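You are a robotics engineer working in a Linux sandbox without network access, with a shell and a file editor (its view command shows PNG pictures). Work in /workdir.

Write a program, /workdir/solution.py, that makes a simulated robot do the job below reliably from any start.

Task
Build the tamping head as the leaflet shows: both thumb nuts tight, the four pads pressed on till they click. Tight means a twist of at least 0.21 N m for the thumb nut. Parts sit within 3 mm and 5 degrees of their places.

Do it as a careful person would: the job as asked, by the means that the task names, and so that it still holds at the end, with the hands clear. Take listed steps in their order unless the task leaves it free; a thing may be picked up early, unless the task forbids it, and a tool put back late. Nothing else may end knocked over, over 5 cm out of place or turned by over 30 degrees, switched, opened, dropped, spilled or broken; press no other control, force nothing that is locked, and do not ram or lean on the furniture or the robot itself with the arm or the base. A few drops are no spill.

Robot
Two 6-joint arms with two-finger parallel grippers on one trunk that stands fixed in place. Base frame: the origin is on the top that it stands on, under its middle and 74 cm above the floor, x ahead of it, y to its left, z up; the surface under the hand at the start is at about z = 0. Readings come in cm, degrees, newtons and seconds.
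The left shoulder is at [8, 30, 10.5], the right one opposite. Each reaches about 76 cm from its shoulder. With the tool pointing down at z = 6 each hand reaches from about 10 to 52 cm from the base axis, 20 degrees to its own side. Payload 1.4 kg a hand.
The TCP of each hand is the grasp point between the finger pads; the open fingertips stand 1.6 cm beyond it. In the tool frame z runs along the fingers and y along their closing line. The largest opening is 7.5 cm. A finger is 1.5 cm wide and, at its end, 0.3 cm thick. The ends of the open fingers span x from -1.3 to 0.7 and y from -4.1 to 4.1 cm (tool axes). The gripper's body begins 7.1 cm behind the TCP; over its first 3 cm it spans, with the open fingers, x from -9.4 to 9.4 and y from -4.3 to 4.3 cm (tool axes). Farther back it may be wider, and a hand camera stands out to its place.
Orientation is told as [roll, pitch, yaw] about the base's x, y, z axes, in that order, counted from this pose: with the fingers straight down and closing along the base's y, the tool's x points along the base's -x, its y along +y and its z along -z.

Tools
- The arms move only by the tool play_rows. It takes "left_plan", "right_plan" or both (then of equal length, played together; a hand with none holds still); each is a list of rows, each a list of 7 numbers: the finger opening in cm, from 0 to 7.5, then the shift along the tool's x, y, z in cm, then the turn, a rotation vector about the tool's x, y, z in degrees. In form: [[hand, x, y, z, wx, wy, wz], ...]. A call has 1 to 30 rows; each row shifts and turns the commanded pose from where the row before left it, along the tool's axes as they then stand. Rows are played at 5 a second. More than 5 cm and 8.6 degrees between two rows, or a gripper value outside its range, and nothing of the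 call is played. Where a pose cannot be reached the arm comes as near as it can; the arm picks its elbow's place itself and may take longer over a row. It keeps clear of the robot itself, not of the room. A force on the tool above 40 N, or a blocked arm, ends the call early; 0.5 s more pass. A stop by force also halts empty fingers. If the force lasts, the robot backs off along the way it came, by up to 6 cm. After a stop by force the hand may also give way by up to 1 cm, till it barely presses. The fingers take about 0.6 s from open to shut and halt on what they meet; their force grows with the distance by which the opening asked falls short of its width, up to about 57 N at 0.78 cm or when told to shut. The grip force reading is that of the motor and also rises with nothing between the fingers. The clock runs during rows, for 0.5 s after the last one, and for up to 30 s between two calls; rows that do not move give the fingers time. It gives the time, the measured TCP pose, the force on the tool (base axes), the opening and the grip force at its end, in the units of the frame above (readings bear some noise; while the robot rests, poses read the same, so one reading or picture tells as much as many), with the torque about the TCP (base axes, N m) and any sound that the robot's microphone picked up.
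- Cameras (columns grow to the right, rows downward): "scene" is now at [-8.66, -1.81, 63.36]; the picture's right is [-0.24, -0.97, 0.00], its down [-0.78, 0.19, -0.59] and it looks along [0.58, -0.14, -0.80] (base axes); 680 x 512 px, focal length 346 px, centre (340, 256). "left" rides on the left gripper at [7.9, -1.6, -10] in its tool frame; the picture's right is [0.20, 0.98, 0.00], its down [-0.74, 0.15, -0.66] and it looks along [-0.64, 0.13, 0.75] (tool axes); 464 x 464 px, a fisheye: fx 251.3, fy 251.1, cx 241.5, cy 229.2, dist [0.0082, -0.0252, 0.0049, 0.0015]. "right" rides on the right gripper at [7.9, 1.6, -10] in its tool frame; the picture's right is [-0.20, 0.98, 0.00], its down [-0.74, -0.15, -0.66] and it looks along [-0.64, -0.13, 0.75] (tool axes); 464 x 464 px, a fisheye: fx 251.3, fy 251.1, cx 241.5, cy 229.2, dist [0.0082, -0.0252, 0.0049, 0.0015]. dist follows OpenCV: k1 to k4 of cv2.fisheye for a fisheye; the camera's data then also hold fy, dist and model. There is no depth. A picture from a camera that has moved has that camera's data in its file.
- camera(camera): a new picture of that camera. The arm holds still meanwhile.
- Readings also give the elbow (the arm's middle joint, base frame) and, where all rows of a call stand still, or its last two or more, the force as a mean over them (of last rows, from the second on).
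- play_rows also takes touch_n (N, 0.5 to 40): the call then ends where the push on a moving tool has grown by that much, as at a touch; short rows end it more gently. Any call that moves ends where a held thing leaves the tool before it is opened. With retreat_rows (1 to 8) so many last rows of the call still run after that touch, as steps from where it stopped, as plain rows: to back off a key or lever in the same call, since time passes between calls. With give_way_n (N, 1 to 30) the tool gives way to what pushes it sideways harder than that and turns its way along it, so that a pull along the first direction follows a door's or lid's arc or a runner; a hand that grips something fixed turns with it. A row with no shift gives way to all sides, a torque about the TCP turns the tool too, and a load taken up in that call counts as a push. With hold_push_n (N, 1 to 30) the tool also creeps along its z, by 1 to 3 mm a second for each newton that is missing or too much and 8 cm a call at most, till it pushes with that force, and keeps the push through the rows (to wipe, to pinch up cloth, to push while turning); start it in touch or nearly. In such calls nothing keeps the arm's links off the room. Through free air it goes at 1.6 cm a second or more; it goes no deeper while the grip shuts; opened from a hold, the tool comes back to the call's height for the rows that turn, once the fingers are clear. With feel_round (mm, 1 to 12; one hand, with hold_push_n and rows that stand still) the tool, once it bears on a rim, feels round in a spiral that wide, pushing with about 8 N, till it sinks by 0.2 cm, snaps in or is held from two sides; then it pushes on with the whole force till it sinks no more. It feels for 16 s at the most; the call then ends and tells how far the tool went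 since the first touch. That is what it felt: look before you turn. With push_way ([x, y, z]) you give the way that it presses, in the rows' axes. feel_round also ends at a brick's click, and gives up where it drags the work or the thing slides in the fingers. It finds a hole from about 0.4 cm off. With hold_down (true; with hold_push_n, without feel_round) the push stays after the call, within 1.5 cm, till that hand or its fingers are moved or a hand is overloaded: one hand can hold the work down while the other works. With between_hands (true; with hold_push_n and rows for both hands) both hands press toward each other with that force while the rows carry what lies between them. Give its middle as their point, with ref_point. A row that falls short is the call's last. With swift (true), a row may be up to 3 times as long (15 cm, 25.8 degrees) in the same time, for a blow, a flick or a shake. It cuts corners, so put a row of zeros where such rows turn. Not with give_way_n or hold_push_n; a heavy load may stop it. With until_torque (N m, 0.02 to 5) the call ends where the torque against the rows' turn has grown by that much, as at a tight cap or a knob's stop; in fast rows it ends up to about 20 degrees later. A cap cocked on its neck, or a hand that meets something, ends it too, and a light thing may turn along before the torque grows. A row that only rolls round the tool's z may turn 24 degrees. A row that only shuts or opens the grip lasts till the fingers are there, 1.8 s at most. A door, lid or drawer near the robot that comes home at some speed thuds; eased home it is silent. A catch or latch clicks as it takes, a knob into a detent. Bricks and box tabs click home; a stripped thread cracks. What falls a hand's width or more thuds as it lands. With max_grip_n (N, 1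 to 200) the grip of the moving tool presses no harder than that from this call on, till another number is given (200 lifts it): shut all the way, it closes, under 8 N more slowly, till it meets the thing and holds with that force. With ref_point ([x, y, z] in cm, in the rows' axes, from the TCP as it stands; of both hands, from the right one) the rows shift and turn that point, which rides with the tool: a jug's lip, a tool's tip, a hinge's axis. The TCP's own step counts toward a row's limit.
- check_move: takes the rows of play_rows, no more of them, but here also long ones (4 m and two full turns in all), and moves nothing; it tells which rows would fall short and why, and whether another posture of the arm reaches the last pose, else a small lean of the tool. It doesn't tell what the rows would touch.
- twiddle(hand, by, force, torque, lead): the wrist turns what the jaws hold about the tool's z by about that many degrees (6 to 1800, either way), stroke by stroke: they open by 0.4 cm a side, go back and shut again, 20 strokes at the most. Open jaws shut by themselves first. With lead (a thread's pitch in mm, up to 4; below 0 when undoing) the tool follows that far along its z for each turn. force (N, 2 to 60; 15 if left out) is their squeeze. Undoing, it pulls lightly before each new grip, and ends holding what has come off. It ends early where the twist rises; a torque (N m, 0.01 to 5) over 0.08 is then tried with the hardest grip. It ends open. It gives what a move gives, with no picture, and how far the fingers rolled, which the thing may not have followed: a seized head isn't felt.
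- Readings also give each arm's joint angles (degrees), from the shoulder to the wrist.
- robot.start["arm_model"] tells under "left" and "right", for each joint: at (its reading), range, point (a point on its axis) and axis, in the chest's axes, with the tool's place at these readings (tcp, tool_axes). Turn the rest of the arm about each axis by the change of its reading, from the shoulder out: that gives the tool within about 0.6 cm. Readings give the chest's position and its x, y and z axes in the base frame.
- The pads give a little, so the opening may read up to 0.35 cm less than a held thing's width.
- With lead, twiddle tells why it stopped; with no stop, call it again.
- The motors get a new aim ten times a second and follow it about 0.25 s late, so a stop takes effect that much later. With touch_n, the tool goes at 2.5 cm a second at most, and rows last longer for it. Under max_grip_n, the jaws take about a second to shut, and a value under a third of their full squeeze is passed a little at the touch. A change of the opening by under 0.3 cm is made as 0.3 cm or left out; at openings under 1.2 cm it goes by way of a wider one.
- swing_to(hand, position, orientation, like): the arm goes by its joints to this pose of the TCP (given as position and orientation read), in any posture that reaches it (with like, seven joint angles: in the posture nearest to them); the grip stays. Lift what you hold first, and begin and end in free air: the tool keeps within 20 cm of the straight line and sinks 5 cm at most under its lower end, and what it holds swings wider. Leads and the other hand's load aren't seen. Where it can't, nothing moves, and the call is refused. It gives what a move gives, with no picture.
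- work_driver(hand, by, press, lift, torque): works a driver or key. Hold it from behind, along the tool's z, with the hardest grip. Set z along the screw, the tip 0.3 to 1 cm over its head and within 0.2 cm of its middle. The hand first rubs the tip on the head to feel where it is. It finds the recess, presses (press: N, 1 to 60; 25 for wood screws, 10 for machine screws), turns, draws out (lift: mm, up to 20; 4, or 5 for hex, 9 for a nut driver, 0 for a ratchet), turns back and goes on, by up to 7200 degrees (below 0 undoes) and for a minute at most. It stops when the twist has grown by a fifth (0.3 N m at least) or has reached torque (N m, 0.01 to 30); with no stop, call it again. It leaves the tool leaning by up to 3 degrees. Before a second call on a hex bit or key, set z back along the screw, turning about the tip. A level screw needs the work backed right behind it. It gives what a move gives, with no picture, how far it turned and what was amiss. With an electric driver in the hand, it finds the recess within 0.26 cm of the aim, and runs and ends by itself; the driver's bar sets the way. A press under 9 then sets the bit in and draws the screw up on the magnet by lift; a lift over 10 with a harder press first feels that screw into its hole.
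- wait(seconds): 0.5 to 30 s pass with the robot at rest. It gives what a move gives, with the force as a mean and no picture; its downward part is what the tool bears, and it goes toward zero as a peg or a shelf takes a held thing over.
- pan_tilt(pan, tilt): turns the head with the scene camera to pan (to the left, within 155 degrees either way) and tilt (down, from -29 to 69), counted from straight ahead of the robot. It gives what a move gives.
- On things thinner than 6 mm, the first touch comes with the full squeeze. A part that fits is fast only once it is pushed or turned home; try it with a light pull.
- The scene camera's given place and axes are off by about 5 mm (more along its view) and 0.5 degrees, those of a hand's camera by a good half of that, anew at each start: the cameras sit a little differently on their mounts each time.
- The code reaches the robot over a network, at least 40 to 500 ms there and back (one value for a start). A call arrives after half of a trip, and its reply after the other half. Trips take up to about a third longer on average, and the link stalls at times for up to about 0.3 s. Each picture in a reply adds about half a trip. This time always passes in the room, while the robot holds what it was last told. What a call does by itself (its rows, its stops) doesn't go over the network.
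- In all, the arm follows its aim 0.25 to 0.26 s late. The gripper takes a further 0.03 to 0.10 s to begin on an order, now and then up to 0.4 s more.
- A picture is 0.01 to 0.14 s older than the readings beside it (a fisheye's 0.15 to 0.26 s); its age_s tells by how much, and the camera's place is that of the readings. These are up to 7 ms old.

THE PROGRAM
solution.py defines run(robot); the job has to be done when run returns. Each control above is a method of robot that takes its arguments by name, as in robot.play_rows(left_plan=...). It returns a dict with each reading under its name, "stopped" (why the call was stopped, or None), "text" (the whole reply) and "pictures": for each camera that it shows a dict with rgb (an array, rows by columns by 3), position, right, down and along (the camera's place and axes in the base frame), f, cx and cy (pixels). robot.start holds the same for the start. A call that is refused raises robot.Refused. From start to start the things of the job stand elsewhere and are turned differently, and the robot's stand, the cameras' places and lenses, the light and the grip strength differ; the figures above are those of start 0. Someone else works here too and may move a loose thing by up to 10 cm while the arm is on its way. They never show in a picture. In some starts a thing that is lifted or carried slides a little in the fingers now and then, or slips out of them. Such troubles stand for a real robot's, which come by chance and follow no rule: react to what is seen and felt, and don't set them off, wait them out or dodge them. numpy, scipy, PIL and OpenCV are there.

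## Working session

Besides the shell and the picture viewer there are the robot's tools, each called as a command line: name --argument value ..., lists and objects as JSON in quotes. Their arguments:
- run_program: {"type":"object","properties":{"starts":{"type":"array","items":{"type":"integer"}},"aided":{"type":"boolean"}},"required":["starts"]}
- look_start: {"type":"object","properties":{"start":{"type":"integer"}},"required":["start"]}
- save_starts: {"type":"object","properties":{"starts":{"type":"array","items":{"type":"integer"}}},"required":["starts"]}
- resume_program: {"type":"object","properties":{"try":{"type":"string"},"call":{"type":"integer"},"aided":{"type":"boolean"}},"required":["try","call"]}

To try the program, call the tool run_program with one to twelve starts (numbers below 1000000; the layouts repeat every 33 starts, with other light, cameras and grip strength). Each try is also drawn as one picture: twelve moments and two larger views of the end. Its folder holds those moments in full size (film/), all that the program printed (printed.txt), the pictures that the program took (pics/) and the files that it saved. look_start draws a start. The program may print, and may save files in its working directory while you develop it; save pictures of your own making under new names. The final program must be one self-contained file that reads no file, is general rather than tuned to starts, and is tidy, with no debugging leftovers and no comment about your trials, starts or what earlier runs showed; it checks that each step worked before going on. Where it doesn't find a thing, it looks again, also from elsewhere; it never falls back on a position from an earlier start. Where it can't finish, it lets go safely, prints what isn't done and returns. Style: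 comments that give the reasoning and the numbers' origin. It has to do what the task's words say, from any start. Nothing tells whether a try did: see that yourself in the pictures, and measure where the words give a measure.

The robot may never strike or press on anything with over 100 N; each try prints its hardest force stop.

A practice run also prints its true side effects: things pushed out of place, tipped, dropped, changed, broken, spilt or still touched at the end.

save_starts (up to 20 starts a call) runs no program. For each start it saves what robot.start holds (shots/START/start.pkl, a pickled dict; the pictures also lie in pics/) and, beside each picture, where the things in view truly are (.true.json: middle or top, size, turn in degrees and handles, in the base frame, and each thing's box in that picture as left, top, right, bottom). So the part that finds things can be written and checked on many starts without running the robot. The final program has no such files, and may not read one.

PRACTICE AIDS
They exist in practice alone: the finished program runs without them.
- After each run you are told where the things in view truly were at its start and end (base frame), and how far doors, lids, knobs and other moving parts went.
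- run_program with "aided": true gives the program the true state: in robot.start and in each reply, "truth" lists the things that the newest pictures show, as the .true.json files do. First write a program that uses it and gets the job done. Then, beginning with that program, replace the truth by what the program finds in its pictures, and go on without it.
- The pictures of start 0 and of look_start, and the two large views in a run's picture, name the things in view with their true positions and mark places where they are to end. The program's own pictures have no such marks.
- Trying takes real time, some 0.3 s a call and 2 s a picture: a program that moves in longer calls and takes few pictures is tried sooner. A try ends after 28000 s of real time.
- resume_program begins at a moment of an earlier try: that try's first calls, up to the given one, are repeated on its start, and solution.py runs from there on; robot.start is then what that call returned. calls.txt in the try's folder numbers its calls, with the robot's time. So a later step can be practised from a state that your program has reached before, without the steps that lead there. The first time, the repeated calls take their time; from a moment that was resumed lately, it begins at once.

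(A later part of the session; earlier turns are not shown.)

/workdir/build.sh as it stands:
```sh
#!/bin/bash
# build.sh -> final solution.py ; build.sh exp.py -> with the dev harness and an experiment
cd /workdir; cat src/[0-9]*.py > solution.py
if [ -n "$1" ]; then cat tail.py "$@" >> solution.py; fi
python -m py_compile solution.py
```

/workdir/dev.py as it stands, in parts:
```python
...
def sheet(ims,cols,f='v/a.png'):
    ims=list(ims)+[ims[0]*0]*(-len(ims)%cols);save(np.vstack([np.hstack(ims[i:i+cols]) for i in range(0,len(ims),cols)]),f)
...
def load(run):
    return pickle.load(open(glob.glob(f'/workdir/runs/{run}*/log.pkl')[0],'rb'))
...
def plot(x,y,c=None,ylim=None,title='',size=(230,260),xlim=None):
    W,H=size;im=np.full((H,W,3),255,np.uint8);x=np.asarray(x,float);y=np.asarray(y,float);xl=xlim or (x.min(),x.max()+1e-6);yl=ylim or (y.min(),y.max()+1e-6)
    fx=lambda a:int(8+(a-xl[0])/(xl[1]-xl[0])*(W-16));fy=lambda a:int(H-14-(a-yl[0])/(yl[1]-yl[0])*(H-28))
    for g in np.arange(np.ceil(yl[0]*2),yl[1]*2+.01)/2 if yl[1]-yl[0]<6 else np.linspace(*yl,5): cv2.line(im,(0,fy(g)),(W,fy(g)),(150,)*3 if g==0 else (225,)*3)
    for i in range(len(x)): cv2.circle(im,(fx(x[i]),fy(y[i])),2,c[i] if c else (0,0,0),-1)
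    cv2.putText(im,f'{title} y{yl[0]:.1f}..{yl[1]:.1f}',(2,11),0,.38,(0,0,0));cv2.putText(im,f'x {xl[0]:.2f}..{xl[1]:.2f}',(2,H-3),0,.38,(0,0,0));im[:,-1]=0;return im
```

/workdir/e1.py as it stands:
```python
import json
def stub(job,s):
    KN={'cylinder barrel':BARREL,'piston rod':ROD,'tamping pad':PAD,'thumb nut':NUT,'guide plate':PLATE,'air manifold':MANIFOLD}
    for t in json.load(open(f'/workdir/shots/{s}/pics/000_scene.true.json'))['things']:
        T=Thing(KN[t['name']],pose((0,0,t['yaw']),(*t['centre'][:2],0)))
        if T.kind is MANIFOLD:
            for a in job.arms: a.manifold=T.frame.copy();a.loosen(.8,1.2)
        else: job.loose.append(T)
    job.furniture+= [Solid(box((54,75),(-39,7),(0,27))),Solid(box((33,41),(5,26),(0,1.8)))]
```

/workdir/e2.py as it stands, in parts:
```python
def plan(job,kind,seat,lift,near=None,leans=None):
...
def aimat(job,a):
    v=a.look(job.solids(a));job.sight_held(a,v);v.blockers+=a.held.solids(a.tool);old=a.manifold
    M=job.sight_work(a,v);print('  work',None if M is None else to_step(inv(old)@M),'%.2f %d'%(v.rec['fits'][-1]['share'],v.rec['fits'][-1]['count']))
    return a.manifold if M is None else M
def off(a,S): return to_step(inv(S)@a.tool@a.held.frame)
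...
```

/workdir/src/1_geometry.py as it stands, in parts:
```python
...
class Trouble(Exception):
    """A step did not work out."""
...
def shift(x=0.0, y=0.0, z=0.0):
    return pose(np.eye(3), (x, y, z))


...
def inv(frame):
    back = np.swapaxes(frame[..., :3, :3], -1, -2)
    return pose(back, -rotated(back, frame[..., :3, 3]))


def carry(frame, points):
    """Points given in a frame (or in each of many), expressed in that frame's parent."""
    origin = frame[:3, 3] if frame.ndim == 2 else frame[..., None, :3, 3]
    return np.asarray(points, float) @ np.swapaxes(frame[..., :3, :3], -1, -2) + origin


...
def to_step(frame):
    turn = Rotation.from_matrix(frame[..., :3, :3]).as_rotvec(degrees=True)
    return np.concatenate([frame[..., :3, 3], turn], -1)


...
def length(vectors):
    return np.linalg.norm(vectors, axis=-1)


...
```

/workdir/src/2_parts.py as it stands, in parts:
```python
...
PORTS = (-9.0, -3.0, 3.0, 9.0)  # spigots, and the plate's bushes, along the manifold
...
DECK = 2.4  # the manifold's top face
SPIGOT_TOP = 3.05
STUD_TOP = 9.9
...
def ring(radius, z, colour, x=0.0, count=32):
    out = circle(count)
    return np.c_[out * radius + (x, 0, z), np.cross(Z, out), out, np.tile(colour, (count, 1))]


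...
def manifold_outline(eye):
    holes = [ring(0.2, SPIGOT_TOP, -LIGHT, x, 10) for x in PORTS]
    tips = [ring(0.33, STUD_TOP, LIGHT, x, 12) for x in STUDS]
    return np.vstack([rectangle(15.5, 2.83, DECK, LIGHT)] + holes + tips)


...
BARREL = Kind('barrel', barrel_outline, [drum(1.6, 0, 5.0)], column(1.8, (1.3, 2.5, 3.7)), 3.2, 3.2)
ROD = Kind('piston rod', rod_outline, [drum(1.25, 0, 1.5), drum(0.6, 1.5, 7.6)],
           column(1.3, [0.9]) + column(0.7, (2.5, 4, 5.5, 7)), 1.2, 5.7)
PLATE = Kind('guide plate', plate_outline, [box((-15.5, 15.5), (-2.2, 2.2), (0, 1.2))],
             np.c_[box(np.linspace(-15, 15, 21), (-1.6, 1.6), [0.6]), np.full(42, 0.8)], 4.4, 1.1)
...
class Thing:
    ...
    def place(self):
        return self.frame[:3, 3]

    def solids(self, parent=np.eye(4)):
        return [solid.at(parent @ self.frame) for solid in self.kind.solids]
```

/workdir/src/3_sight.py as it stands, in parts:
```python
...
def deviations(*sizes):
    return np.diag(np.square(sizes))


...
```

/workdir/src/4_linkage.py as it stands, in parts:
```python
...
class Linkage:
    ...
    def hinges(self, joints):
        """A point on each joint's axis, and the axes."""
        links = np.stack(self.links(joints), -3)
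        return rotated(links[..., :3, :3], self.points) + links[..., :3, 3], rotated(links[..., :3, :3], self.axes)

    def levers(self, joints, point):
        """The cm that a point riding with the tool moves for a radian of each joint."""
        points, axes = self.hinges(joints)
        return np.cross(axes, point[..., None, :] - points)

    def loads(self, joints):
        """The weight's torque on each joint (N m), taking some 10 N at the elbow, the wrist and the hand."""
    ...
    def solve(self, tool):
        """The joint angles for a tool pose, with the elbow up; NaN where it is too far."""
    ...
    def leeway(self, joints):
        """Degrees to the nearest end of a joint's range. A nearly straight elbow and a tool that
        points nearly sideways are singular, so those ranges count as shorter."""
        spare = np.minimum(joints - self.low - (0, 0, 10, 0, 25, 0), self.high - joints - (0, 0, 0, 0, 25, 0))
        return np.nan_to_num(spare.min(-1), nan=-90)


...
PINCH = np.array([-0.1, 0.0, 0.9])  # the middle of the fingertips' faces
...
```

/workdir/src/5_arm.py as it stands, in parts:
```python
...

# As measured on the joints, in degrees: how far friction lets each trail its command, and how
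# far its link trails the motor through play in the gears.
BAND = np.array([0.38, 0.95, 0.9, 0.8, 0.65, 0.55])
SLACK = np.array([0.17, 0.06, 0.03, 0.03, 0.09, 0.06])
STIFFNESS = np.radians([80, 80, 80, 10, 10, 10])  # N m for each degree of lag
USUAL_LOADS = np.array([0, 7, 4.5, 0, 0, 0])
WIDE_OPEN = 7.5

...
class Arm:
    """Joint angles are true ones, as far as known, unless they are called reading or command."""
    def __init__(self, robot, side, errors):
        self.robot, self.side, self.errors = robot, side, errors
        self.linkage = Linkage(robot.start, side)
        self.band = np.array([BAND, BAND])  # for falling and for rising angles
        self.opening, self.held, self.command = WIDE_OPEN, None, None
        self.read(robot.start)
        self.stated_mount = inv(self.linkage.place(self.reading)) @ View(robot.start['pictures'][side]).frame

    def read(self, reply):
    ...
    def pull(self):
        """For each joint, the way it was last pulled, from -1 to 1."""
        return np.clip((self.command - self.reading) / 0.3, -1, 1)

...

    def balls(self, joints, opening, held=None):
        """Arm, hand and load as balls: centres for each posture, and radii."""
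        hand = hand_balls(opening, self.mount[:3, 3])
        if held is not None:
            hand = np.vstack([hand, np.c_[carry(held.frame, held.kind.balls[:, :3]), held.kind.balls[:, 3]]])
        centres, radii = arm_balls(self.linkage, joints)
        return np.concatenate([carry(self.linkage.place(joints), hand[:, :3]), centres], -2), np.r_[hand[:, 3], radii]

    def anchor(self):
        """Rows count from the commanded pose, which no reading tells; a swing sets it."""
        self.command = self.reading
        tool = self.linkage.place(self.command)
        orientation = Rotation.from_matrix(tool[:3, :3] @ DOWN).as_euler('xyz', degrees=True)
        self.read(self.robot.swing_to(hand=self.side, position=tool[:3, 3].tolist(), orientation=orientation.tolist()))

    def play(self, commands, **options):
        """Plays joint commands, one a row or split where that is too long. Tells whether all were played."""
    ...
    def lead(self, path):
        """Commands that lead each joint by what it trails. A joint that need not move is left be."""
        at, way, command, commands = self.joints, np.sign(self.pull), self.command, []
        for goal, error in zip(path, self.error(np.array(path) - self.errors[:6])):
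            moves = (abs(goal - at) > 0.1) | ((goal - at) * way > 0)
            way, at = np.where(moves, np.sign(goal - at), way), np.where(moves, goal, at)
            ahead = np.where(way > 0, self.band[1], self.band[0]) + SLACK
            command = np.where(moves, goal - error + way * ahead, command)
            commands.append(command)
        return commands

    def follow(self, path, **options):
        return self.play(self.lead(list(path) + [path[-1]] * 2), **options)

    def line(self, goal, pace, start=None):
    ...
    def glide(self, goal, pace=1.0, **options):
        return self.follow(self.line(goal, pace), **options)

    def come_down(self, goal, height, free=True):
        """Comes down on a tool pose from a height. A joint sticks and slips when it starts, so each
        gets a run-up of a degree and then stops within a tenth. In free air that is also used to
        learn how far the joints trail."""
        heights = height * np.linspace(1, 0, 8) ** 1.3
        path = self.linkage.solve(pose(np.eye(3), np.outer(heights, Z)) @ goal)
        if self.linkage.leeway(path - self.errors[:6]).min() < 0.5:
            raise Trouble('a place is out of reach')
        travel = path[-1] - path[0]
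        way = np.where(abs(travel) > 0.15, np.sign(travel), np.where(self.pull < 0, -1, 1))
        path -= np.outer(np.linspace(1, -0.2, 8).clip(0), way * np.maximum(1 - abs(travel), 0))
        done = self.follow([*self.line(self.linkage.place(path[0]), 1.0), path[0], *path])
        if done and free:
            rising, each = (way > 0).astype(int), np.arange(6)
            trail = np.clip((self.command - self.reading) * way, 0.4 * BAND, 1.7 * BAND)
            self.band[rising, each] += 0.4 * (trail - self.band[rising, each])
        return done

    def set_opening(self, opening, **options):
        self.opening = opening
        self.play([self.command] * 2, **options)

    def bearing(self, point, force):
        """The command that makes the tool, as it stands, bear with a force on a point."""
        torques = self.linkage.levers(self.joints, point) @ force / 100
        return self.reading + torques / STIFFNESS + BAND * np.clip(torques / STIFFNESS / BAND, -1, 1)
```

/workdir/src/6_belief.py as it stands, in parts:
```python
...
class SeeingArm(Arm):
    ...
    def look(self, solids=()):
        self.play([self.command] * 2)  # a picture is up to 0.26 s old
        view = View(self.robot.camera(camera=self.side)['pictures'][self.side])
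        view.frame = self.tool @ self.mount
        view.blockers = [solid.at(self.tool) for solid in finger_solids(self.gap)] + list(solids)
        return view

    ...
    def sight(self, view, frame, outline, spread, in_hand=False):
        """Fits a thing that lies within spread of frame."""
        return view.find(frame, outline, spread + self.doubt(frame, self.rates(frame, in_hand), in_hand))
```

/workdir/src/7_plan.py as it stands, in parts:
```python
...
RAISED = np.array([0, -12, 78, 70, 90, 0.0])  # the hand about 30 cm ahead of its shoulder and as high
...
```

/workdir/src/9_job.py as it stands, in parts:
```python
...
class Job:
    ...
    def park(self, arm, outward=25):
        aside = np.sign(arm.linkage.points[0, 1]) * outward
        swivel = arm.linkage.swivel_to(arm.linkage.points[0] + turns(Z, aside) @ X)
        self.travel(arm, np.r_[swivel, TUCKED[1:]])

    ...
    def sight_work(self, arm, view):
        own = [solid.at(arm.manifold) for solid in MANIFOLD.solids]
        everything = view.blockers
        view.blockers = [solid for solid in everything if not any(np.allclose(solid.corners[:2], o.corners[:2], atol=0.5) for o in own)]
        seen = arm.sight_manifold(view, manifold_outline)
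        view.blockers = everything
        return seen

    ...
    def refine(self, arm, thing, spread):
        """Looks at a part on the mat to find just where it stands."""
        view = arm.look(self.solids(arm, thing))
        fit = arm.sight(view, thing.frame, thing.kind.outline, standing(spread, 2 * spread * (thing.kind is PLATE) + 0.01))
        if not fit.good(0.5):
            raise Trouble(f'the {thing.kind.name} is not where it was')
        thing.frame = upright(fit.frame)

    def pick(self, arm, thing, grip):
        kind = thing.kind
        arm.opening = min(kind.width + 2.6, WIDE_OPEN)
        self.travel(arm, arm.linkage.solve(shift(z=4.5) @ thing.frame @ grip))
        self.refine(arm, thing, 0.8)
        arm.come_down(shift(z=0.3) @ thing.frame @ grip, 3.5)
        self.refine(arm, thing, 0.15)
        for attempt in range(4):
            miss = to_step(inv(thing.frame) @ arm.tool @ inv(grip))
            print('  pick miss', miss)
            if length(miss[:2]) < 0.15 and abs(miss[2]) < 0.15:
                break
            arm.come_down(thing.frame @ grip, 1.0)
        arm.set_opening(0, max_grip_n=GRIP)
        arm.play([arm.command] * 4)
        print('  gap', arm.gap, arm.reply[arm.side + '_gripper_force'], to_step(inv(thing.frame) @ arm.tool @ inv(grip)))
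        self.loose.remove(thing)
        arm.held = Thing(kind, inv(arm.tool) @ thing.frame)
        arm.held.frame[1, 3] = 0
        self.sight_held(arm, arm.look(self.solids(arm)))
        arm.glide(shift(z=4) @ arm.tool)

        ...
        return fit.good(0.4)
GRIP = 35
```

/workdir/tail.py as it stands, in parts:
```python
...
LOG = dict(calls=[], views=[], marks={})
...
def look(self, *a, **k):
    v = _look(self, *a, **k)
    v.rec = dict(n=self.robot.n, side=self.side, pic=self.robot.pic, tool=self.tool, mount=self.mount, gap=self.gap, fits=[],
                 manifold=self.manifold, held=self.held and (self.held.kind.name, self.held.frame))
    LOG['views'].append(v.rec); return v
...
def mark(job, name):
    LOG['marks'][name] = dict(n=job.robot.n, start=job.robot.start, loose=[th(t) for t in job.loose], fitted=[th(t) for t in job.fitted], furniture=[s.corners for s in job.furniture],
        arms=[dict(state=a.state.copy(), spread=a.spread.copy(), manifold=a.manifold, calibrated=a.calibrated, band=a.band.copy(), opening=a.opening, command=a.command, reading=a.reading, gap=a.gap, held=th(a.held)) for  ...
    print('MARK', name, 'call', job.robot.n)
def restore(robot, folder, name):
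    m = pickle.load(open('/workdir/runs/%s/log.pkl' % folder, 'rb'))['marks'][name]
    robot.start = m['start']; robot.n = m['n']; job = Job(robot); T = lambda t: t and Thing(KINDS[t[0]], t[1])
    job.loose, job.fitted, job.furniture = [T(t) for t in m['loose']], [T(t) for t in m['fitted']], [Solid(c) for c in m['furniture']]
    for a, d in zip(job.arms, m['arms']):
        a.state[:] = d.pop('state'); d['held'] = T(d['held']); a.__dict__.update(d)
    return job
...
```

run_program --starts '[6]'

```text
start 6: the program ran to its end; ended at 247 s after 266 calls; force stops 0; side effects: none; picture: runs/012_start6/film.png
truly, at the start (base frame, cm): air manifold middle [37.0, -1.2, 5.0], turned -93.0 degrees; cylinder barrel middle [26.3, 12.1, 2.5], turned 167.0 degrees; piston rod middle [28.7, 31.3, 3.8], turned -120.0 degrees; cylinder barrel middle [20.2, 2.9, 2.5], turned -135.0 degrees; piston rod middle [34.8, 26.6, 3.8], turned -94.0 degrees; cylinder barrel middle [20.6, 15.9, 2.5], turned 61.0 degrees; piston rod middle [45.6, -1.6, 3.8], turned -36.0 degrees; cylinder barrel middle [10.2, 15.2, 2.5], turned -163.0 degrees; piston rod middle [44.8, 42.2, 3.8], turned 56.0 degrees; guide plate middle [13.2, -7.9, 0.6], turned -93.0 degrees; tamping pad middle [46.9, -34.8, 1.3], turned 53.0 degrees; tamping pad middle [25.8, -13.6, 1.3], turned 148.0 degrees; tamping pad middle [24.0, -24.3, 1.3], turned -174.0 degrees; tamping pad middle [57.1, -20.6, 1.3], turned 134.0 degrees; thumb nut middle [45.7, 7.4, 0.9], turned -21.0 degrees; thumb nut middle [46.6, -20.8, 0.9], turned -3.0 degrees
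truly, at the end (base frame, cm): air manifold middle [37.0, -1.2, 5.0], turned -93.0 degrees; cylinder barrel middle [26.3, 12.1, 2.5], turned 167.0 degrees; piston rod middle [28.7, 31.3, 3.8], turned -120.0 degrees; cylinder barrel middle [20.2, 2.9, 2.5], turned -135.0 degrees; piston rod middle [34.8, 26.6, 3.8], turned -94.0 degrees; cylinder barrel middle [20.6, 15.9, 2.5], turned 61.0 degrees; piston rod middle [45.6, -1.6, 3.8], turned -36.0 degrees; cylinder barrel middle [10.2, 15.2, 2.5], turned -163.0 degrees; piston rod middle [44.8, 42.2, 3.8], turned 56.0 degrees; guide plate middle [13.2, -7.9, 0.6], turned -93.0 degrees; tamping pad middle [46.9, -34.8, 1.3], turned 53.0 degrees; tamping pad middle [25.8, -13.6, 1.3], turned 148.0 degrees; tamping pad middle [24.0, -24.3, 1.3], turned -174.0 degrees; tamping pad middle [57.1, -20.6, 1.3], turned 134.0 degrees; thumb nut middle [45.7, 7.4, 0.9], turned -21.0 degrees; thumb nut middle [46.6, -20.8, 0.9], turned -3.0 degrees
MARK s call 0
calls 266 real 204
```

```bash
cd /workdir && cat > t.py <<'EOF'
from dev import *
S=load('012')['steps'];ims=[]
for h in('left','right'):
    E=[s for s in S if s[0]==h];lag=np.array([s[4] for s in E]);end=np.array([s[5] for s in E]);print(E[0][6],E[0][2])
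    for j in range(6): ims.append(plot(lag[:,j],end[:,j],[(255,0,0) if s[1]%2 else (0,0,255) for s in E],(-2,2),f'{h} J{j+1}',(240,330),(-3,3)))
sheet(ims,6)
EOF
python t.py
```

```text
[ 0.   11.52  5.87  1.05  0.03 -0.02] [-0.5  43.63 43.24 53.84 89.72 20.46]
[0.   6.31 5.57 0.65 0.11 0.01] [ -0.35   5.19  85.68  64.58  79.85 -30.01]
```

View /workdir/v/a.png

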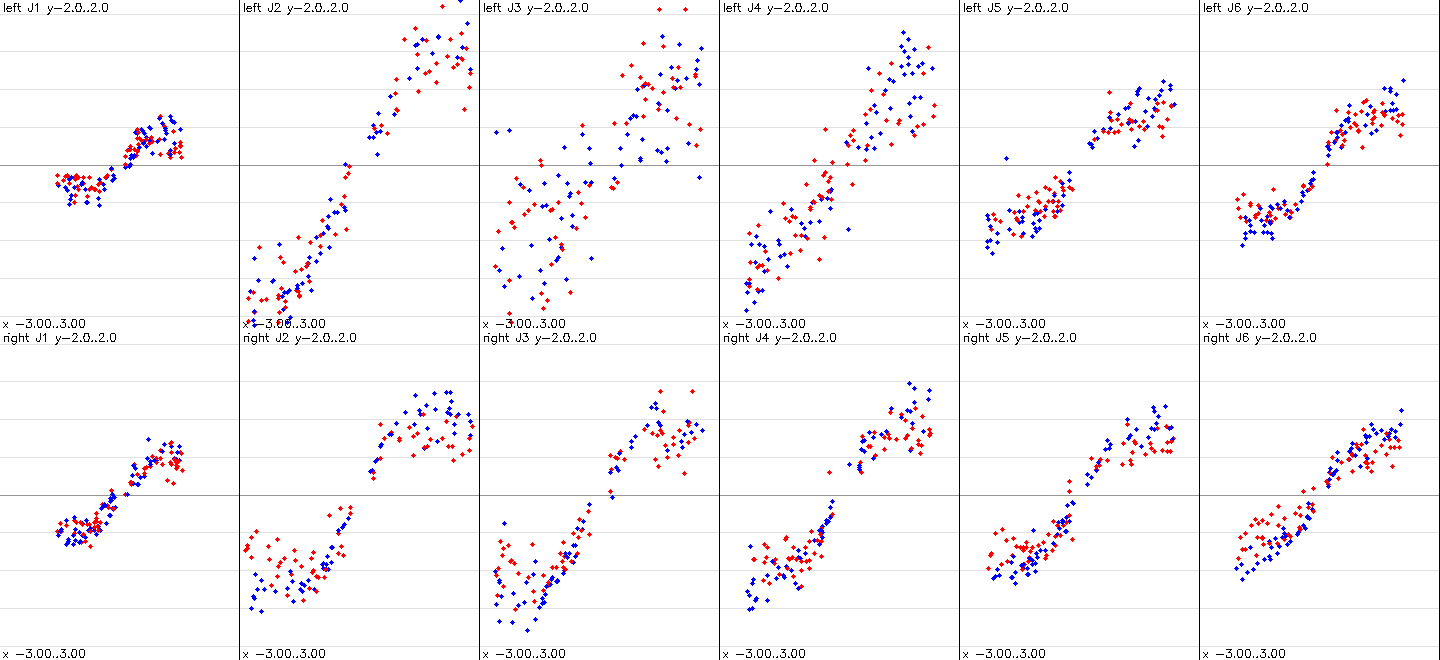

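```bash
cd /workdir && cat > t.py <<'EOF'
from dev import *
S=load('012')['steps'];ims=[]
for h in('left','right'):
    E=[s for s in S if s[0]==h and s[1]%2];lag=np.array([s[4] for s in E]);end=np.array([s[5] for s in E]);q=np.array([s[2] for s in E])+lag-end
    for j in range(6):
        m=abs(lag[:,j]-end[:,j])>.35
        ims.append(plot(q[m,j],end[m,j],[(255,0,0) if l>0 else (0,0,255) for l in lag[m,j]],(-2,2),f'{h} J{j+1}',(240,260)))
    # regression of the final lag on all steps
    for j in range(6):
        m=abs(lag[:,j]-end[:,j])>.35;A=np.c_[np.ones(m.sum()),np.sign(lag[m,j]),(lag-end)[m]];c=np.linalg.lstsq(A,end[m,j],rcond=None)[0];print(h,j+1,m.sum(),c,'res %.2f'%np.std(end[m,j]-A@c))
sheet(ims,6)
EOF
python t.py
```

```text
left 1 42 [ 0.02  0.46 -0.21  0.02 -0.    0.03  0.   -0.05] res 0.08
left 2 31 [-0.12  1.41 -0.07 -0.04  0.01 -0.12  0.03  0.02] res 0.29
left 3 46 [-0.05  1.18  0.22  0.19 -0.39  0.06 -0.01  0.06] res 0.48
left 4 35 [-0.17  0.62 -0.22 -0.17  0.02  0.12 -0.01 -0.19] res 0.43
left 5 45 [-0.01  0.46 -0.03 -0.03 -0.02  0.01  0.13 -0.02] res 0.16
left 6 42 [-0.01  0.67  0.    0.    0.02  0.01  0.05 -0.07] res 0.11
right 1 39 [ 0.01  0.52 -0.12 -0.01 -0.    0.04 -0.02 -0.04] res 0.11
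right 2 43 [-0.03  0.97 -0.04 -0.12 -0.   -0.    0.04  0.07] res 0.19
right 3 37 [-0.13  1.1   0.05  0.01 -0.19  0.06 -0.08  0.02] res 0.21
right 4 40 [-0.    0.8  -0.    0.01  0.03 -0.01  0.01  0.01] res 0.24
right 5 44 [-0.04  0.61 -0.04 -0.03 -0.03 -0.02  0.04 -0.02] res 0.18
right 6 46 [ 0.04  0.4   0.   -0.02  0.01 -0.02 -0.05  0.11] res 0.17
```

View /workdir/v/a.png

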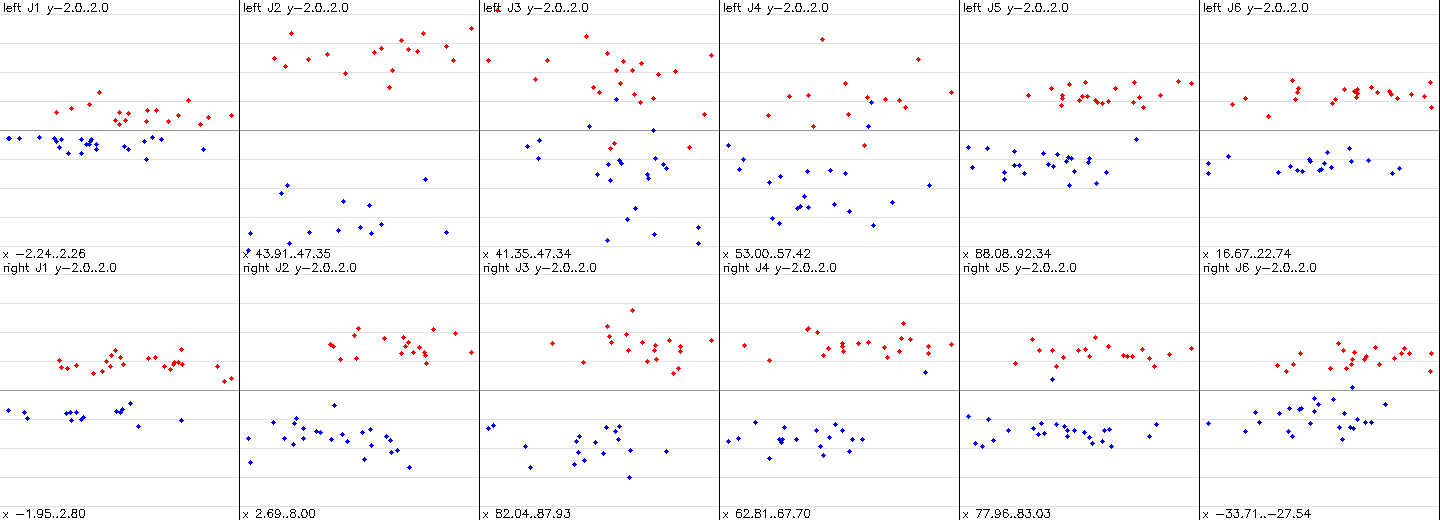

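```bash
cd /workdir && cat > e3.py <<'EOF'
def main(robot):
    job=Job(robot);LOG['steps']=[];mark(job,'s')
    a=job.arms[0];a.anchor();q0=np.array([0,25,65,60,90,20.]);a.follow([RAISED,q0])
    for j in (5,3,0,4):
      for wig in (0,1):
        c=a.reading.copy();c[j]+=2;a.play([c]*3);c=a.reading.copy();c[j]=a.command[j];a.play([c]*2);out=[]
        for i in range(16):
            c[j]+=.08;w=np.array([0,.6,0,0,0,0])*wig
            a.play([c+w,c-w,c] if wig else [c]*3);out.append(c-a.reading)
        out=np.array(out);print(j+1,wig,out[:,j],'others',np.ptp(out,axis=0))
    a.follow([RAISED])
EOF
./build.sh e3.py
```

```text
(no output)
```

run_program --starts '[6]'

```text
start 6: the program ran to its end; ended at 173 s after 147 calls; force stops 0; side effects: none; picture: runs/013_start6/film.png
truly, at the start (base frame, cm): air manifold middle [37.0, -1.2, 5.0], turned -93.0 degrees; cylinder barrel middle [26.3, 12.1, 2.5], turned 167.0 degrees; piston rod middle [28.7, 31.3, 3.8], turned -120.0 degrees; cylinder barrel middle [20.2, 2.9, 2.5], turned -135.0 degrees; piston rod middle [34.8, 26.6, 3.8], turned -94.0 degrees; cylinder barrel middle [20.6, 15.9, 2.5], turned 61.0 degrees; piston rod middle [45.6, -1.6, 3.8], turned -36.0 degrees; cylinder barrel middle [10.2, 15.2, 2.5], turned -163.0 degrees; piston rod middle [44.8, 42.2, 3.8], turned 56.0 degrees; guide plate middle [13.2, -7.9, 0.6], turned -93.0 degrees; tamping pad middle [46.9, -34.8, 1.3], turned 53.0 degrees; tamping pad middle [25.8, -13.6, 1.3], turned 148.0 degrees; tamping pad middle [24.0, -24.3, 1.3], turned -174.0 degrees; tamping pad middle [57.1, -20.6, 1.3], turned 134.0 degrees; thumb nut middle [45.7, 7.4, 0.9], turned -21.0 degrees; thumb nut middle [46.6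, -20.8, 0.9], turned -3.0 degrees
truly, at the end (base frame, cm): air manifold middle [37.0, -1.2, 5.0], turned -93.0 degrees; cylinder barrel middle [26.3, 12.1, 2.5], turned 167.0 degrees; piston rod middle [28.7, 31.3, 3.8], turned -120.0 degrees; cylinder barrel middle [20.2, 2.9, 2.5], turned -135.0 degrees; piston rod middle [34.8, 26.6, 3.8], turned -94.0 degrees; cylinder barrel middle [20.6, 15.9, 2.5], turned 61.0 degrees; piston rod middle [45.6, -1.6, 3.8], turned -36.0 degrees; cylinder barrel middle [10.2, 15.2, 2.5], turned -163.0 degrees; piston rod middle [44.8, 42.2, 3.8], turned 56.0 degrees; guide plate middle [13.2, -7.9, 0.6], turned -93.0 degrees; tamping pad middle [46.9, -34.8, 1.3], turned 53.0 degrees; tamping pad middle [25.8, -13.6, 1.3], turned 148.0 degrees; tamping pad middle [24.0, -24.3, 1.3], turned -174.0 degrees; tamping pad middle [57.1, -20.6, 1.3], turned 134.0 degrees; thumb nut middle [45.7, 7.4, 0.9], turned -21.0 degrees; thumb nut middle [46.6, -20.8, 0.9], turned -3.0 degrees
MARK s call 0
6 0 [0.77 0.85 0.93 0.31 0.39 0.47 0.55 0.63 0.71 0.79 0.37 0.46 0.54 0.54 0.62 0.7 ] others [0.1  0.09 0.14 0.16 0.09 0.61]
6 1 [0.41 0.42 0.46 0.42 0.45 0.42 0.43 0.4  0.33 0.29 0.35 0.43 0.35 0.33 0.33 0.19] others [0.21 0.16 0.25 0.22 0.18 0.26]
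4 0 [0.83 0.91 0.22 0.42 0.48 0.53 0.61 0.23 0.31 0.32 0.4  0.45 0.55 0.12 0.15 0.38] others [0.1  0.19 0.41 0.79 0.1  0.07]
4 1 [0.55 0.46 0.3  0.44 0.38 0.44 0.4  0.32 0.4  0.46 0.44 0.52 0.53 0.3  0.42 0.48] others [0.12 0.11 0.2  0.25 0.14 0.13]
1 0 [0.09 0.17 0.19 0.2  0.21 0.3  0.26 0.26 0.22 0.18 0.17 0.23 0.21 0.28 0.31 0.31] others [0.22 0.1  0.22 0.13 0.12 0.15]
1 1 [0.24 0.21 0.15 0.26 0.24 0.26 0.22 0.24 0.23 0.19 0.24 0.22 0.22 0.24 0.31 0.23] others [0.15 0.13 0.27 0.28 0.14 0.13]
5 0 [0.51 0.58 0.66 0.74 0.58 0.66 0.74 0.64 0.72 0.8  0.66 0.73 0.81 0.65 0.57 0.65] others [0.12 0.13 0.31 0.2  0.3  0.12]
5 1 [0.61 0.55 0.57 0.64 0.57 0.67 0.51 0.58 0.66 0.48 0.6  0.43 0.48 0.57 0.65 0.62] others [0.2  0.19 0.38 0.25 0.23 0.17]
calls 147 real 130
```

```bash
cd /workdir
python - <<'EOF'
p='src/5_arm.py';s=open(p).read()
s=s.replace('''# As measured on the joints, in degrees: how far friction lets each trail its command, and how
# far its link trails the motor through play in the gears.
BAND = np.array([0.38, 0.95, 0.9, 0.8, 0.65, 0.55])
''','''# As measured on the joints, in degrees: how far friction lets each trail its command, how that
# grows with each N m of load, and how far its link trails the motor through play in the gears.
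BAND = np.array([0.3, 0.3, 0.3, 0.45, 0.55, 0.45])
BAND_GROWTH = 0.1
''')
s=s.replace("        self.band = np.array([BAND, BAND])  # for falling and for rising angles\n","")
s=s.replace("np.clip((self.command - self.reading) / 0.3, -1, 1)","np.clip((self.command - self.reading) / 0.15, -1, 1)")
s=s.replace('''    def balls(self''','''    def band(self, joints):
        return BAND + BAND_GROWTH * abs(self.linkage.loads(joints))

    def balls(self''')
s=s.replace('''        for goal, error in zip(path, self.error(np.array(path) - self.errors[:6])):''','''        path = np.array(path)
        for goal, error, band in zip(path, self.error(path - self.errors[:6]), self.band(path)):''')
s=s.replace('''            ahead = np.where(way > 0, self.band[1], self.band[0]) + SLACK
            command = np.where(moves, goal - error + way * ahead, command)''','''            command = np.where(moves, goal - error + way * (band + SLACK), command)''')
s=s.replace('''    def follow(self, path, **options):
        return self.play(self.lead(list(path) + [path[-1]] * 2), **options)
''','''    def steady(self, commands=(), **options):
        """Plays commands and lets the arm come to rest. The robot takes up a small change of the
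        command only along with a larger one, so the shoulder's is stirred within its friction."""
        last = commands[-1] if len(commands) else self.command
        before = commands[-2] if len(commands) > 1 and commands[-2][1] != last[1] else self.reading
        stirred = last - SHOULDER * (0.7 if last[1] > before[1] else -0.7)
        return self.play([*commands, stirred, last, stirred, last], **options)

    def follow(self, path, **options):
        return self.steady(self.lead(path), **options)
''')
s=s.replace("WIDE_OPEN = 7.5","SHOULDER = np.array([0, 1, 0, 0, 0, 0])\nWIDE_OPEN = 7.5")
a=s.index('    def come_down(');b=s.index('    def set_opening(')
s=s[:a]+'''    def landing(self, goal, point, joints, span):
        """The turns of the shoulder and the wrist that take a point of the tool from where a posture
        has it to where the goal pose has it. With a span, the tool's yaw is brought right too."""
        tool = self.linkage.place(joints)
        spot = carry(tool, point)
        rates = np.radians(np.c_[self.linkage.levers(joints, spot), self.linkage.hinges(joints)[1][:, 2]]).T
        miss = np.r_[carry(goal, point) - spot, np.radians(to_step(goal @ inv(tool))[5])]
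        free = [1, 3, 4, 5] if span else [1, 3, 4]
        change = np.zeros(6)
        change[free] = np.linalg.solve(rates[:len(free), free], miss[:len(free)])
        aside = rates[:, 3:] @ change[3:] * (1, 1, 1, span)
        return change, length(aside)

    def settle(self, goal, point, height, within=0.04, span=0.0):
        """Stops a height above a tool pose, so that lowering by the shoulder alone, with the other
        joints held by their friction, lands a point of the tool within so much of its place."""
        posture = self.linkage.solve(goal)
        if self.linkage.leeway(posture - self.errors[:6]) < 1:
            raise Trouble('a place is out of reach')
        spot = carry(goal, point)
        hover = posture + SHOULDER * np.degrees(height / self.linkage.levers(posture, spot)[1, 2])
        if abs(hover - self.joints).max() > 1 and not self.glide(self.linkage.place(hover)):
            raise Trouble('the way to a place is barred')
        for _ in range(10):
            joints = self.joints + SHOULDER * (posture - self.joints)
            coarse = np.where(abs(posture - joints) > (0.3, np.inf, 0.3, np.inf, np.inf, np.inf if span else 1), posture - joints, 0)
            change, miss = self.landing(goal, point, joints + coarse, span)
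            if miss < within and not coarse.any():
                return True
            change = coarse + np.where(abs(change) > 0.04, change, 0)
            change[1] = hover[1] - self.joints[1] if abs(hover[1] - self.joints[1]) > 0.4 else 0
            self.steady([self.nudged(change)] * 2)
        return False

    def nudged(self, change):
        """The command for a small change of the joints. It errs on the short side where one turns back."""
        way = np.sign(change)
        lag = np.maximum((self.command - self.reading) * way, 0.8 * self.band(self.reading))
        return np.where(change != 0, self.reading + change + way * lag + SLACK * (way - self.pull), self.command)

    def lower(self, point, z, **options):
        """Lowers a point of the tool to a height by the shoulder alone."""
        spot = carry(self.tool, point)
        change = SHOULDER * np.degrees((z - spot[2]) / self.linkage.levers(self.joints, spot)[1, 2])
        start, end = self.nudged(change * 1e-3), self.nudged(change)
        return self.steady(list(np.linspace(start, end, 2 + int(abs(z - spot[2]) / 0.3))), **options)

'''+s[b:]
s=s.replace("self.reading + torques / STIFFNESS + BAND * np.clip(torques / STIFFNESS / BAND, -1, 1)","self.reading + lag + np.clip(lag, -band, band)").replace("        torques = self.linkage.levers(self.joints, point) @ force / 100\n","        lag, band = self.linkage.levers(self.joints, point) @ force / 100 / STIFFNESS, self.band(self.reading)\n")
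open(p,'w').write(s)
p='src/6_belief.py';s=open(p).read()
s=s.replace("        self.play([self.command] * 2)  # a picture is up to 0.26 s old\n","        self.play([self.command])  # a picture is up to 0.26 s old\n")
open(p,'w').write(s)
p='src/2_parts.py';s=open(p).read()
s=s.replace("ring(0.33, STUD_TOP","ring(0.39, STUD_TOP")
open(p,'w').write(s)
p='tail.py';s=open(p).read()
s=s.replace("band=a.band.copy(), ","").replace("d['held'] = T(d['held']);","d['held'] = T(d['held']); d.pop('band', 0);")
open(p,'w').write(s)
p='src/9_job.py';s=open(p).read()
a=s.index("        arm.come_down(shift(z=0.3)");b=s.index("        arm.set_opening(0")
s=s[:a]+'''        arm.settle(thing.frame @ grip, PINCH, 1.0, within=0.15)
        self.refine(arm, thing, 0.15)
        goal = thing.frame @ grip
        ok = arm.settle(goal, PINCH, 1.0, within=0.08, span=10.0 * (kind is PLATE))
        for _ in range(3):
            arm.lower(PINCH, carry(goal, PINCH)[2])
            print('  pick miss', ok, to_step(inv(thing.frame) @ arm.tool @ inv(grip)), carry(arm.tool, PINCH) - carry(goal, PINCH))
            if abs(carry(arm.tool, PINCH)[2] - carry(goal, PINCH)[2]) < 0.12:
                break
'''+s[b:]
s=s.replace("GRIP = 35","GRIP = 50")
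open(p,'w').write(s)
EOF
sed -i '/^def main/,$d' e2.py
cat >> e2.py <<'EOF'
def press(a,F,tip):
    c=a.bearing(carry(a.tool,tip),-F*Z);a.steady(list(np.linspace(a.command,c,4)[1:]))
def join(job,kind,seat,entry,forces,release=True,look=True):
    a,t,g=plan(job,kind,seat,entry+1.6)
    o=job.arms[a is job.arms[0]]
    if o.reading[1]>-50: job.park(o)
    job.pick(a,t,g);seat=hover(job,a,seat,entry,entry+1.6)
    for i in range(2):
        S=aimat(job,a)@seat;tip=a.held.place;n=job.robot.n
        ok=a.settle(shift(z=entry)@S@inv(a.held.frame),tip,.8);print('settle',ok,job.robot.n-n,off(a,S))
    mark(job,'over%d'%len(job.fitted))
    a.lower(tip,S[2,3]+entry-.4);print('lower',off(a,S))
    a.glide(shift(z=-.1)@S@inv(a.held.frame),.3);print('down',off(a,S),a.reply[a.side+'_contact_force'])
    for F in forces:
        press(a,F,tip);print('press',F,off(a,S),a.reply[a.side+'_contact_force'])
    a.play([a.reading]*3)
    if not release: return a,seat,S
    a.set_opening(kind.width+1.2);a.held=None;job.fitted.append(Thing(kind,seat))
    a.glide(shift(z=3)@a.tool)
    v=a.look(job.solids(a,job.fitted[-1]));M=job.sight_work(a,v);f=a.sight(v,M@seat,kind.outline,deviations(.2,.2,.4,2,2,.01));print('check',to_step(inv(M@seat)@f.frame),f.share)
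    mark(job,'done%d'%len(job.fitted))
EOF
cat > e3.py <<'EOF'
def main(robot):
    job=restore(robot,'011_start0','cal')
    for x in PORTS: join(job,BARREL,shift(x,0,DECK),.65,(5,))
    join(job,ROD,shift(PORTS[0],0,SPIGOT_TOP),4.35,(4,8,14))
EOF
./build.sh e1.py e2.py e3.py
```

```text
(no output)
```

resume_program --try "011_start0" --call 57

```text
start 0: the program ran to its end; ended at 565 s after 199 calls; force stops 0; side effects: th piston2 is still touched; picture: runs/014_start0/film.png
truly, at the start (base frame, cm): air manifold middle [32.7, -12.9, 5.0], turned -88.0 degrees; cylinder barrel middle [27.3, 13.0, 2.5], turned 71.0 degrees; piston rod middle [46.0, -6.0, 3.8], turned -93.0 degrees; cylinder barrel middle [24.7, 20.1, 2.5], turned -67.0 degrees; piston rod middle [59.8, 10.8, 3.8], turned -145.0 degrees; cylinder barrel middle [47.6, -0.9, 2.5], turned -129.0 degrees; piston rod middle [19.9, 14.7, 3.8], turned -167.0 degrees; cylinder barrel middle [54.3, 17.6, 2.5], turned -174.0 degrees; piston rod middle [47.6, 6.5, 3.8], turned -158.0 degrees; guide plate middle [19.9, -17.8, 0.6], turned -110.0 degrees; tamping pad middle [47.4, -44.7, 1.3], turned 23.0 degrees; tamping pad middle [34.1, -49.2, 1.3], turned -152.0 degrees; tamping pad middle [47.4, -20.1, 1.3], turned -72.0 degrees; tamping pad middle [24.1, -38.0, 1.3], turned 120.0 degrees; thumb nut middle [38.9, -32.8, 0.9], turned 21.0 degrees; thumb nut middle [43.2, -12.7, 0.9], turned 131.0 degrees
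truly, at the end (base frame, cm): air manifold middle [32.7, -12.9, 5.0], turned -88.0 degrees; cylinder barrel middle [32.4, -3.9, 4.9], turned 41.0 degrees; piston rod middle [46.0, -6.0, 3.8], turned -93.0 degrees; cylinder barrel middle [32.8, -15.9, 4.9], turned -98.0 degrees; piston rod middle [59.8, 10.8, 3.8], turned -145.0 degrees; cylinder barrel middle [33.0, -21.9, 4.9], turned -17.0 degrees; piston rod middle [33.0, -3.1, 16.8], turned -86.0 degrees; cylinder barrel middle [32.6, -9.9, 4.9], turned 131.0 degrees; piston rod middle [47.6, 6.5, 3.8], turned -158.0 degrees; guide plate middle [19.9, -17.8, 0.6], turned -110.0 degrees; tamping pad middle [47.4, -44.7, 1.3], turned 23.0 degrees; tamping pad middle [47.4, -20.1, 1.3], turned -72.0 degrees; tamping pad middle [24.1, -38.0, 1.3], turned 120.0 degrees; thumb nut middle [38.9, -32.8, 0.9], turned 21.0 degrees; thumb nut middle [43.2, -12.7, 0.9], turned 131.0 degrees; piston holder middle [41.0, 17.0, 0.8], turned -90.0 degrees
 -0.2  -0.14] [2.3, 1.8, 0.7]
press 5 [ 0.05  0.07 -0.01  0.04 -0.09 -0.16] [-1.7, -0.1, 6.4]
check [-0.06  0.24 -0.   -0.06  0.99 -0.14] 1.0
MARK done3 call 200
plan barrel 6.307403557549165 right [47.6 -0.9  0. ] 30
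  pick miss True [ 0.06  0.05 -0.17  0.55 -0.18 -0.19] [-0.01 -0.05 -0.17]
  pick miss True [ 0.07  0.23 -0.17  0.46 -0.15 -0.41] [ 0.12 -0.17 -0.17]
  pick miss True [ 0.02  0.07 -0.19  0.55 -0.1  -0.29] [ 0.02 -0.04 -0.19]
  gap 3.04 44.6 [ 0.04  0.1  -0.17  0.55 -0.11 -0.31]
  held [ 0.06 -0.04  0.03 -0.59 -0.29  0.05] 1.00 40 sd [0.02 0.07 0.03 1.33 0.58 0.45]
  held [ 0.03  0.05  0.01  0.38 -0.01  0.06] 0.73 19 sd [0.04 0.11 0.05 1.78 0.74 0.45]
  work [ 0.2  -0.07 -0.01  0.01 -0.06 -0.04] 0.82 101
settle True 6 [ 0.24  0.12  1.56  0.64 -2.14  0.06]
  held [ 0.04 -0.06  0.02 -0.17 -0.11  0.02] 0.76 19 sd [0.04 0.11 0.05 1.75 0.72 0.45]
  work [ 0.11 -0.01  0.03 -0.    0.01 -0.1 ] 0.89 94
settle True 2 [ 0.18  0.08  1.3   0.8  -1.35 -0.16]
MARK over3 call 230
lower [ 0.01  0.09  0.4   0.13  0.26 -0.05]
down [ 0.04  0.05  0.06  0.19  0.35 -0.04] [1.6, 0.0, 5.7]
press 5 [-0.03  0.04  0.02  0.05  0.38  0.1 ] [-0.4, -0.6, 8.2]
check [ 0.09  0.03  0.06  0.34 -0.98 -0.05] 0.8387096774193549
MARK done4 call 238
plan piston rod 4.976200854830917 right [19.9 14.7  0. ] 20
  pick miss True [-0.1   0.1  -0.18  0.22  0.33 -0.36] [ 0.09 -0.06 -0.18]
  pick miss True [-0.14  0.13 -0.18  0.23  0.31 -0.36] [ 0.13 -0.08 -0.18]
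  pick miss True [-0.15  0.15 -0.17  0.27  0.4  -0.39] [ 0.13 -0.09 -0.17]
  gap 1.09 48.7 [-0.15  0.13 -0.15  0.14  0.36 -0.46]
  held [-0.04  0.08  0.04 -0.33  0.5   0.08] 0.86 44 sd [0.03 0.03 0.06 0.77 0.5  0.46]
Traceback (most recent call last):
  File "solution.py", line 1146, in run
    try: main(robot)
         ~~~~^^^^^^^
  File "solution.py", line 1203, in main
    join(job,ROD,shift(PORTS[0],0,SPIGOT_TOP),4.35,(4,8,14))
    ~~~~^^^^^^^^^^^^^^^^^^^^^^^^^^^^^^^^^^^^^^^^^^^^^^^^^^^^
  File "solution.py", line 1185, in join
    job.pick(a,t,g);seat=hover(job,a,seat,entry,entry+1.6)
                         ~~~~~^^^^^^^^^^^^^^^^^^^^^^^^^^^^
  File "solution.py", line 1172, in hover
    job.travel(a,a.linkage.solve(shift(z=lift)@a.manifold@seat@inv(a.held.frame)))
    ~~~~~~~~~~^^^^^^^^^^^^^^^^^^^^^^^^^^^^^^^^^^^^^^^^^^^^^^^^^^^^^^^^^^^^^^^^^^^^
  File "solution.py", line 1017, in travel
    raise Trouble(f'the {arm.side} arm was stopped on its way')
<run_path>.Trouble: the right arm was stopped on its way

calls 256 real 464
```

```bash
cd /workdir && grep -v '^  held\|^MARK' runs/014_start0/printed.txt | cut -c1-150 | head -36; grep '#' runs/014_start0/printed.txt|cut -c1-300; python - <<'EOF'
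from dev import *
L=load('014')
for c in L['calls'][-3:]: print(c[0],c[1],[l for l in c[3]['text'].split('\n') if not l.startswith(('left','chest'))], len(c[2].get('right_plan',[])))
EOF
```

```text
plan barrel 0.011656084938087183 left [27.3 13.   0. ] 10
  pick miss True [ 0.    0.08  0.02 -0.04 -0.16  0.44] [-0.08  0.02  0.02]
  gap 3.04 44.8 [ 0.    0.1  -0.07  0.14 -0.22  0.44]
  work [ 0.08  0.11  0.03  0.04 -0.06  0.01] 0.84 95
settle True 7 [-0.01 -0.18  1.46 -1.08  0.02 -0.21]
  work [ 0.05  0.09  0.04  0.03 -0.06  0.06] 0.86 91
settle True 0 [-0.01 -0.15  1.43 -1.04  0.01 -0.25]
lower [-0.09  0.04  0.43  0.31 -0.01 -0.32]
down [ 0.01 -0.08  0.03 -0.53  0.05 -0.01] [2.9, -4.9, 1.3]
press 5 [-0.08 -0.07 -0.06 -0.36 -0.03 -0.18] [1.7, -1.8, 10.6]
check [-0.06 -0.36 -0.33  0.35  1.34 -0.03] 1.0
plan barrel 0.12119648089153721 left [54.3 17.6  0. ] 20
  pick miss True [-0.1  -0.04  0.44 -0.26  0.48 -0.08] [0.07 0.03 0.44]
  pick miss True [ 0.04 -0.1   0.07 -0.44 -0.09 -0.08] [-0.04  0.07  0.07]
  gap 3.04 45.3 [ 0.11 -0.09 -0.14 -0.32 -0.33 -0.15]
  work [ 0.14  0.06  0.02  0.06 -0.13 -0.09] 0.85 99
settle True 7 [-0.09  0.04  1.4   0.24  0.97  0.36]
  work [ 0.12  0.09  0.04  0.06 -0.11 -0.05] 0.83 95
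settle False 10 [-0.02 -0.03  1.5   0.18  0.73  0.44]
lower [-0.02  0.02  0.36  0.   -0.12  0.41]
down [ 0.03  0.02  0.11  0.04 -0.18  0.41] [1.3, -1.5, 0.2]
press 5 [ 0.07  0.13  0.01 -0.05 -0.26  0.13] [-0.7, -0.1, 8.4]
check [-0.26 -0.03 -0.16  1.07  0.25  0.07] 1.0
plan barrel 0.46991214226204986 right [24.7 20.1  0. ] 30
  pick miss True [ 0.09 -0.01 -0.27  0.07 -0.64 -0.3 ] [ 0.01 -0.06 -0.27]
  pick miss True [ 0.07 -0.06 -0.39  0.06 -0.77 -0.24] [-0.05 -0.05 -0.39]
  pick miss True [ 0.07 -0.04 -0.37  0.14 -0.82 -0.28] [-0.03 -0.04 -0.37]
  gap 3.04 45.6 [ 0.05 -0.03 -0.33  0.12 -0.69 -0.25]
  work [-0.1  -0.1   0.03 -0.01  0.06  0.11] 0.69 128
settle True 8 [-0.08  0.14  1.23  1.07  0.54 -0.58]
  work [-0.08 -0.09  0.07  0.08  0.08 -0.02] 0.85 149
settle True 6 [-0.12  0.2   1.48  1.52  1.12 -0.06]
lower [ 0.03  0.18  0.24 -0.01 -0.25 -0.16]
down [ 0.06  0.16  0.02  0.16 -0.2  -0.14] [2.3, 1.8, 0.7]
press 5 [ 0.05  0.07 -0.01  0.04 -0.09 -0.16] [-1.7, -0.1, 6.4]
check [-0.06  0.24 -0.   -0.06  0.99 -0.14] 1.0
254 play_rows ['time: 557.5', 'right_position: [20.25, 15.07, 10.78]', 'right_orientation: [-2.9, -21.3, 77.8]', 'right_contact_force: [-1.4, -3.3, -0.7]', 'right_wrist_torque: [0.03, 0.02, 0.02]', 'right_finger_gap: 1.09', 'right_gripper_force: 49.4', 'right_joint angles: [73.3, 36.0, 0.0, 61.2, 61.4, 91.2, -4.2]', 'right_elbow: [11.01, -13.18, 31.9]', "right joints allow a turn about the tool's z of: [120.0, -110.0]", 'head pan, tilt: [-13.8, 53.6]'] 8
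255 play_rows ['time: 563.9', 'right_position: [33.24, -2.66, 19.64]', 'right_orientation: [-14.1, -13.1, 159.7]', 'right_contact_force: [-3.8, -1.9, -2.9]', 'right_wrist_torque: [0.01, -0.05, -0.03]', 'right_finger_gap: 1.09', 'right_gripper_force: 48.8', 'right_joint angles: [43.3, 17.1, 0.0, 68.3, 87.3, 72.2, -113.7]', 'right_elbow: [13.11, -23.29, 35.7]', 'right hand out of reach, approached as far as the arm can: row 28 (row 28: joint 4 at its end (1 is at the shoulder); short by 0.4 cm and 2.0 degrees)', "right joints allow a turn about the tool's z of: [0.0, 0.0]", 'head pan, tilt: [-13.8, 53.6]'] 30
256 swing_to ['time: 564.8', 'right_position: [33.22, -2.64, 19.65]', 'right_orientation: [-14.1, -13.0, 159.7]', 'right_contact_force: [-0.2, 0.2, -1.1]', 'right_wrist_torque: [0.0, 0.01, 0.02]', 'right_finger_gap: 1.09', 'right_gripper_force: 49.4', 'right_joint angles: [43.3, 17.1, 0.0, 68.3, 87.3, 72.3, -113.6]', 'right_elbow: [13.11, -23.29, 35.7]', 'head pan, tilt: [-13.8, 53.6]'] 0
```

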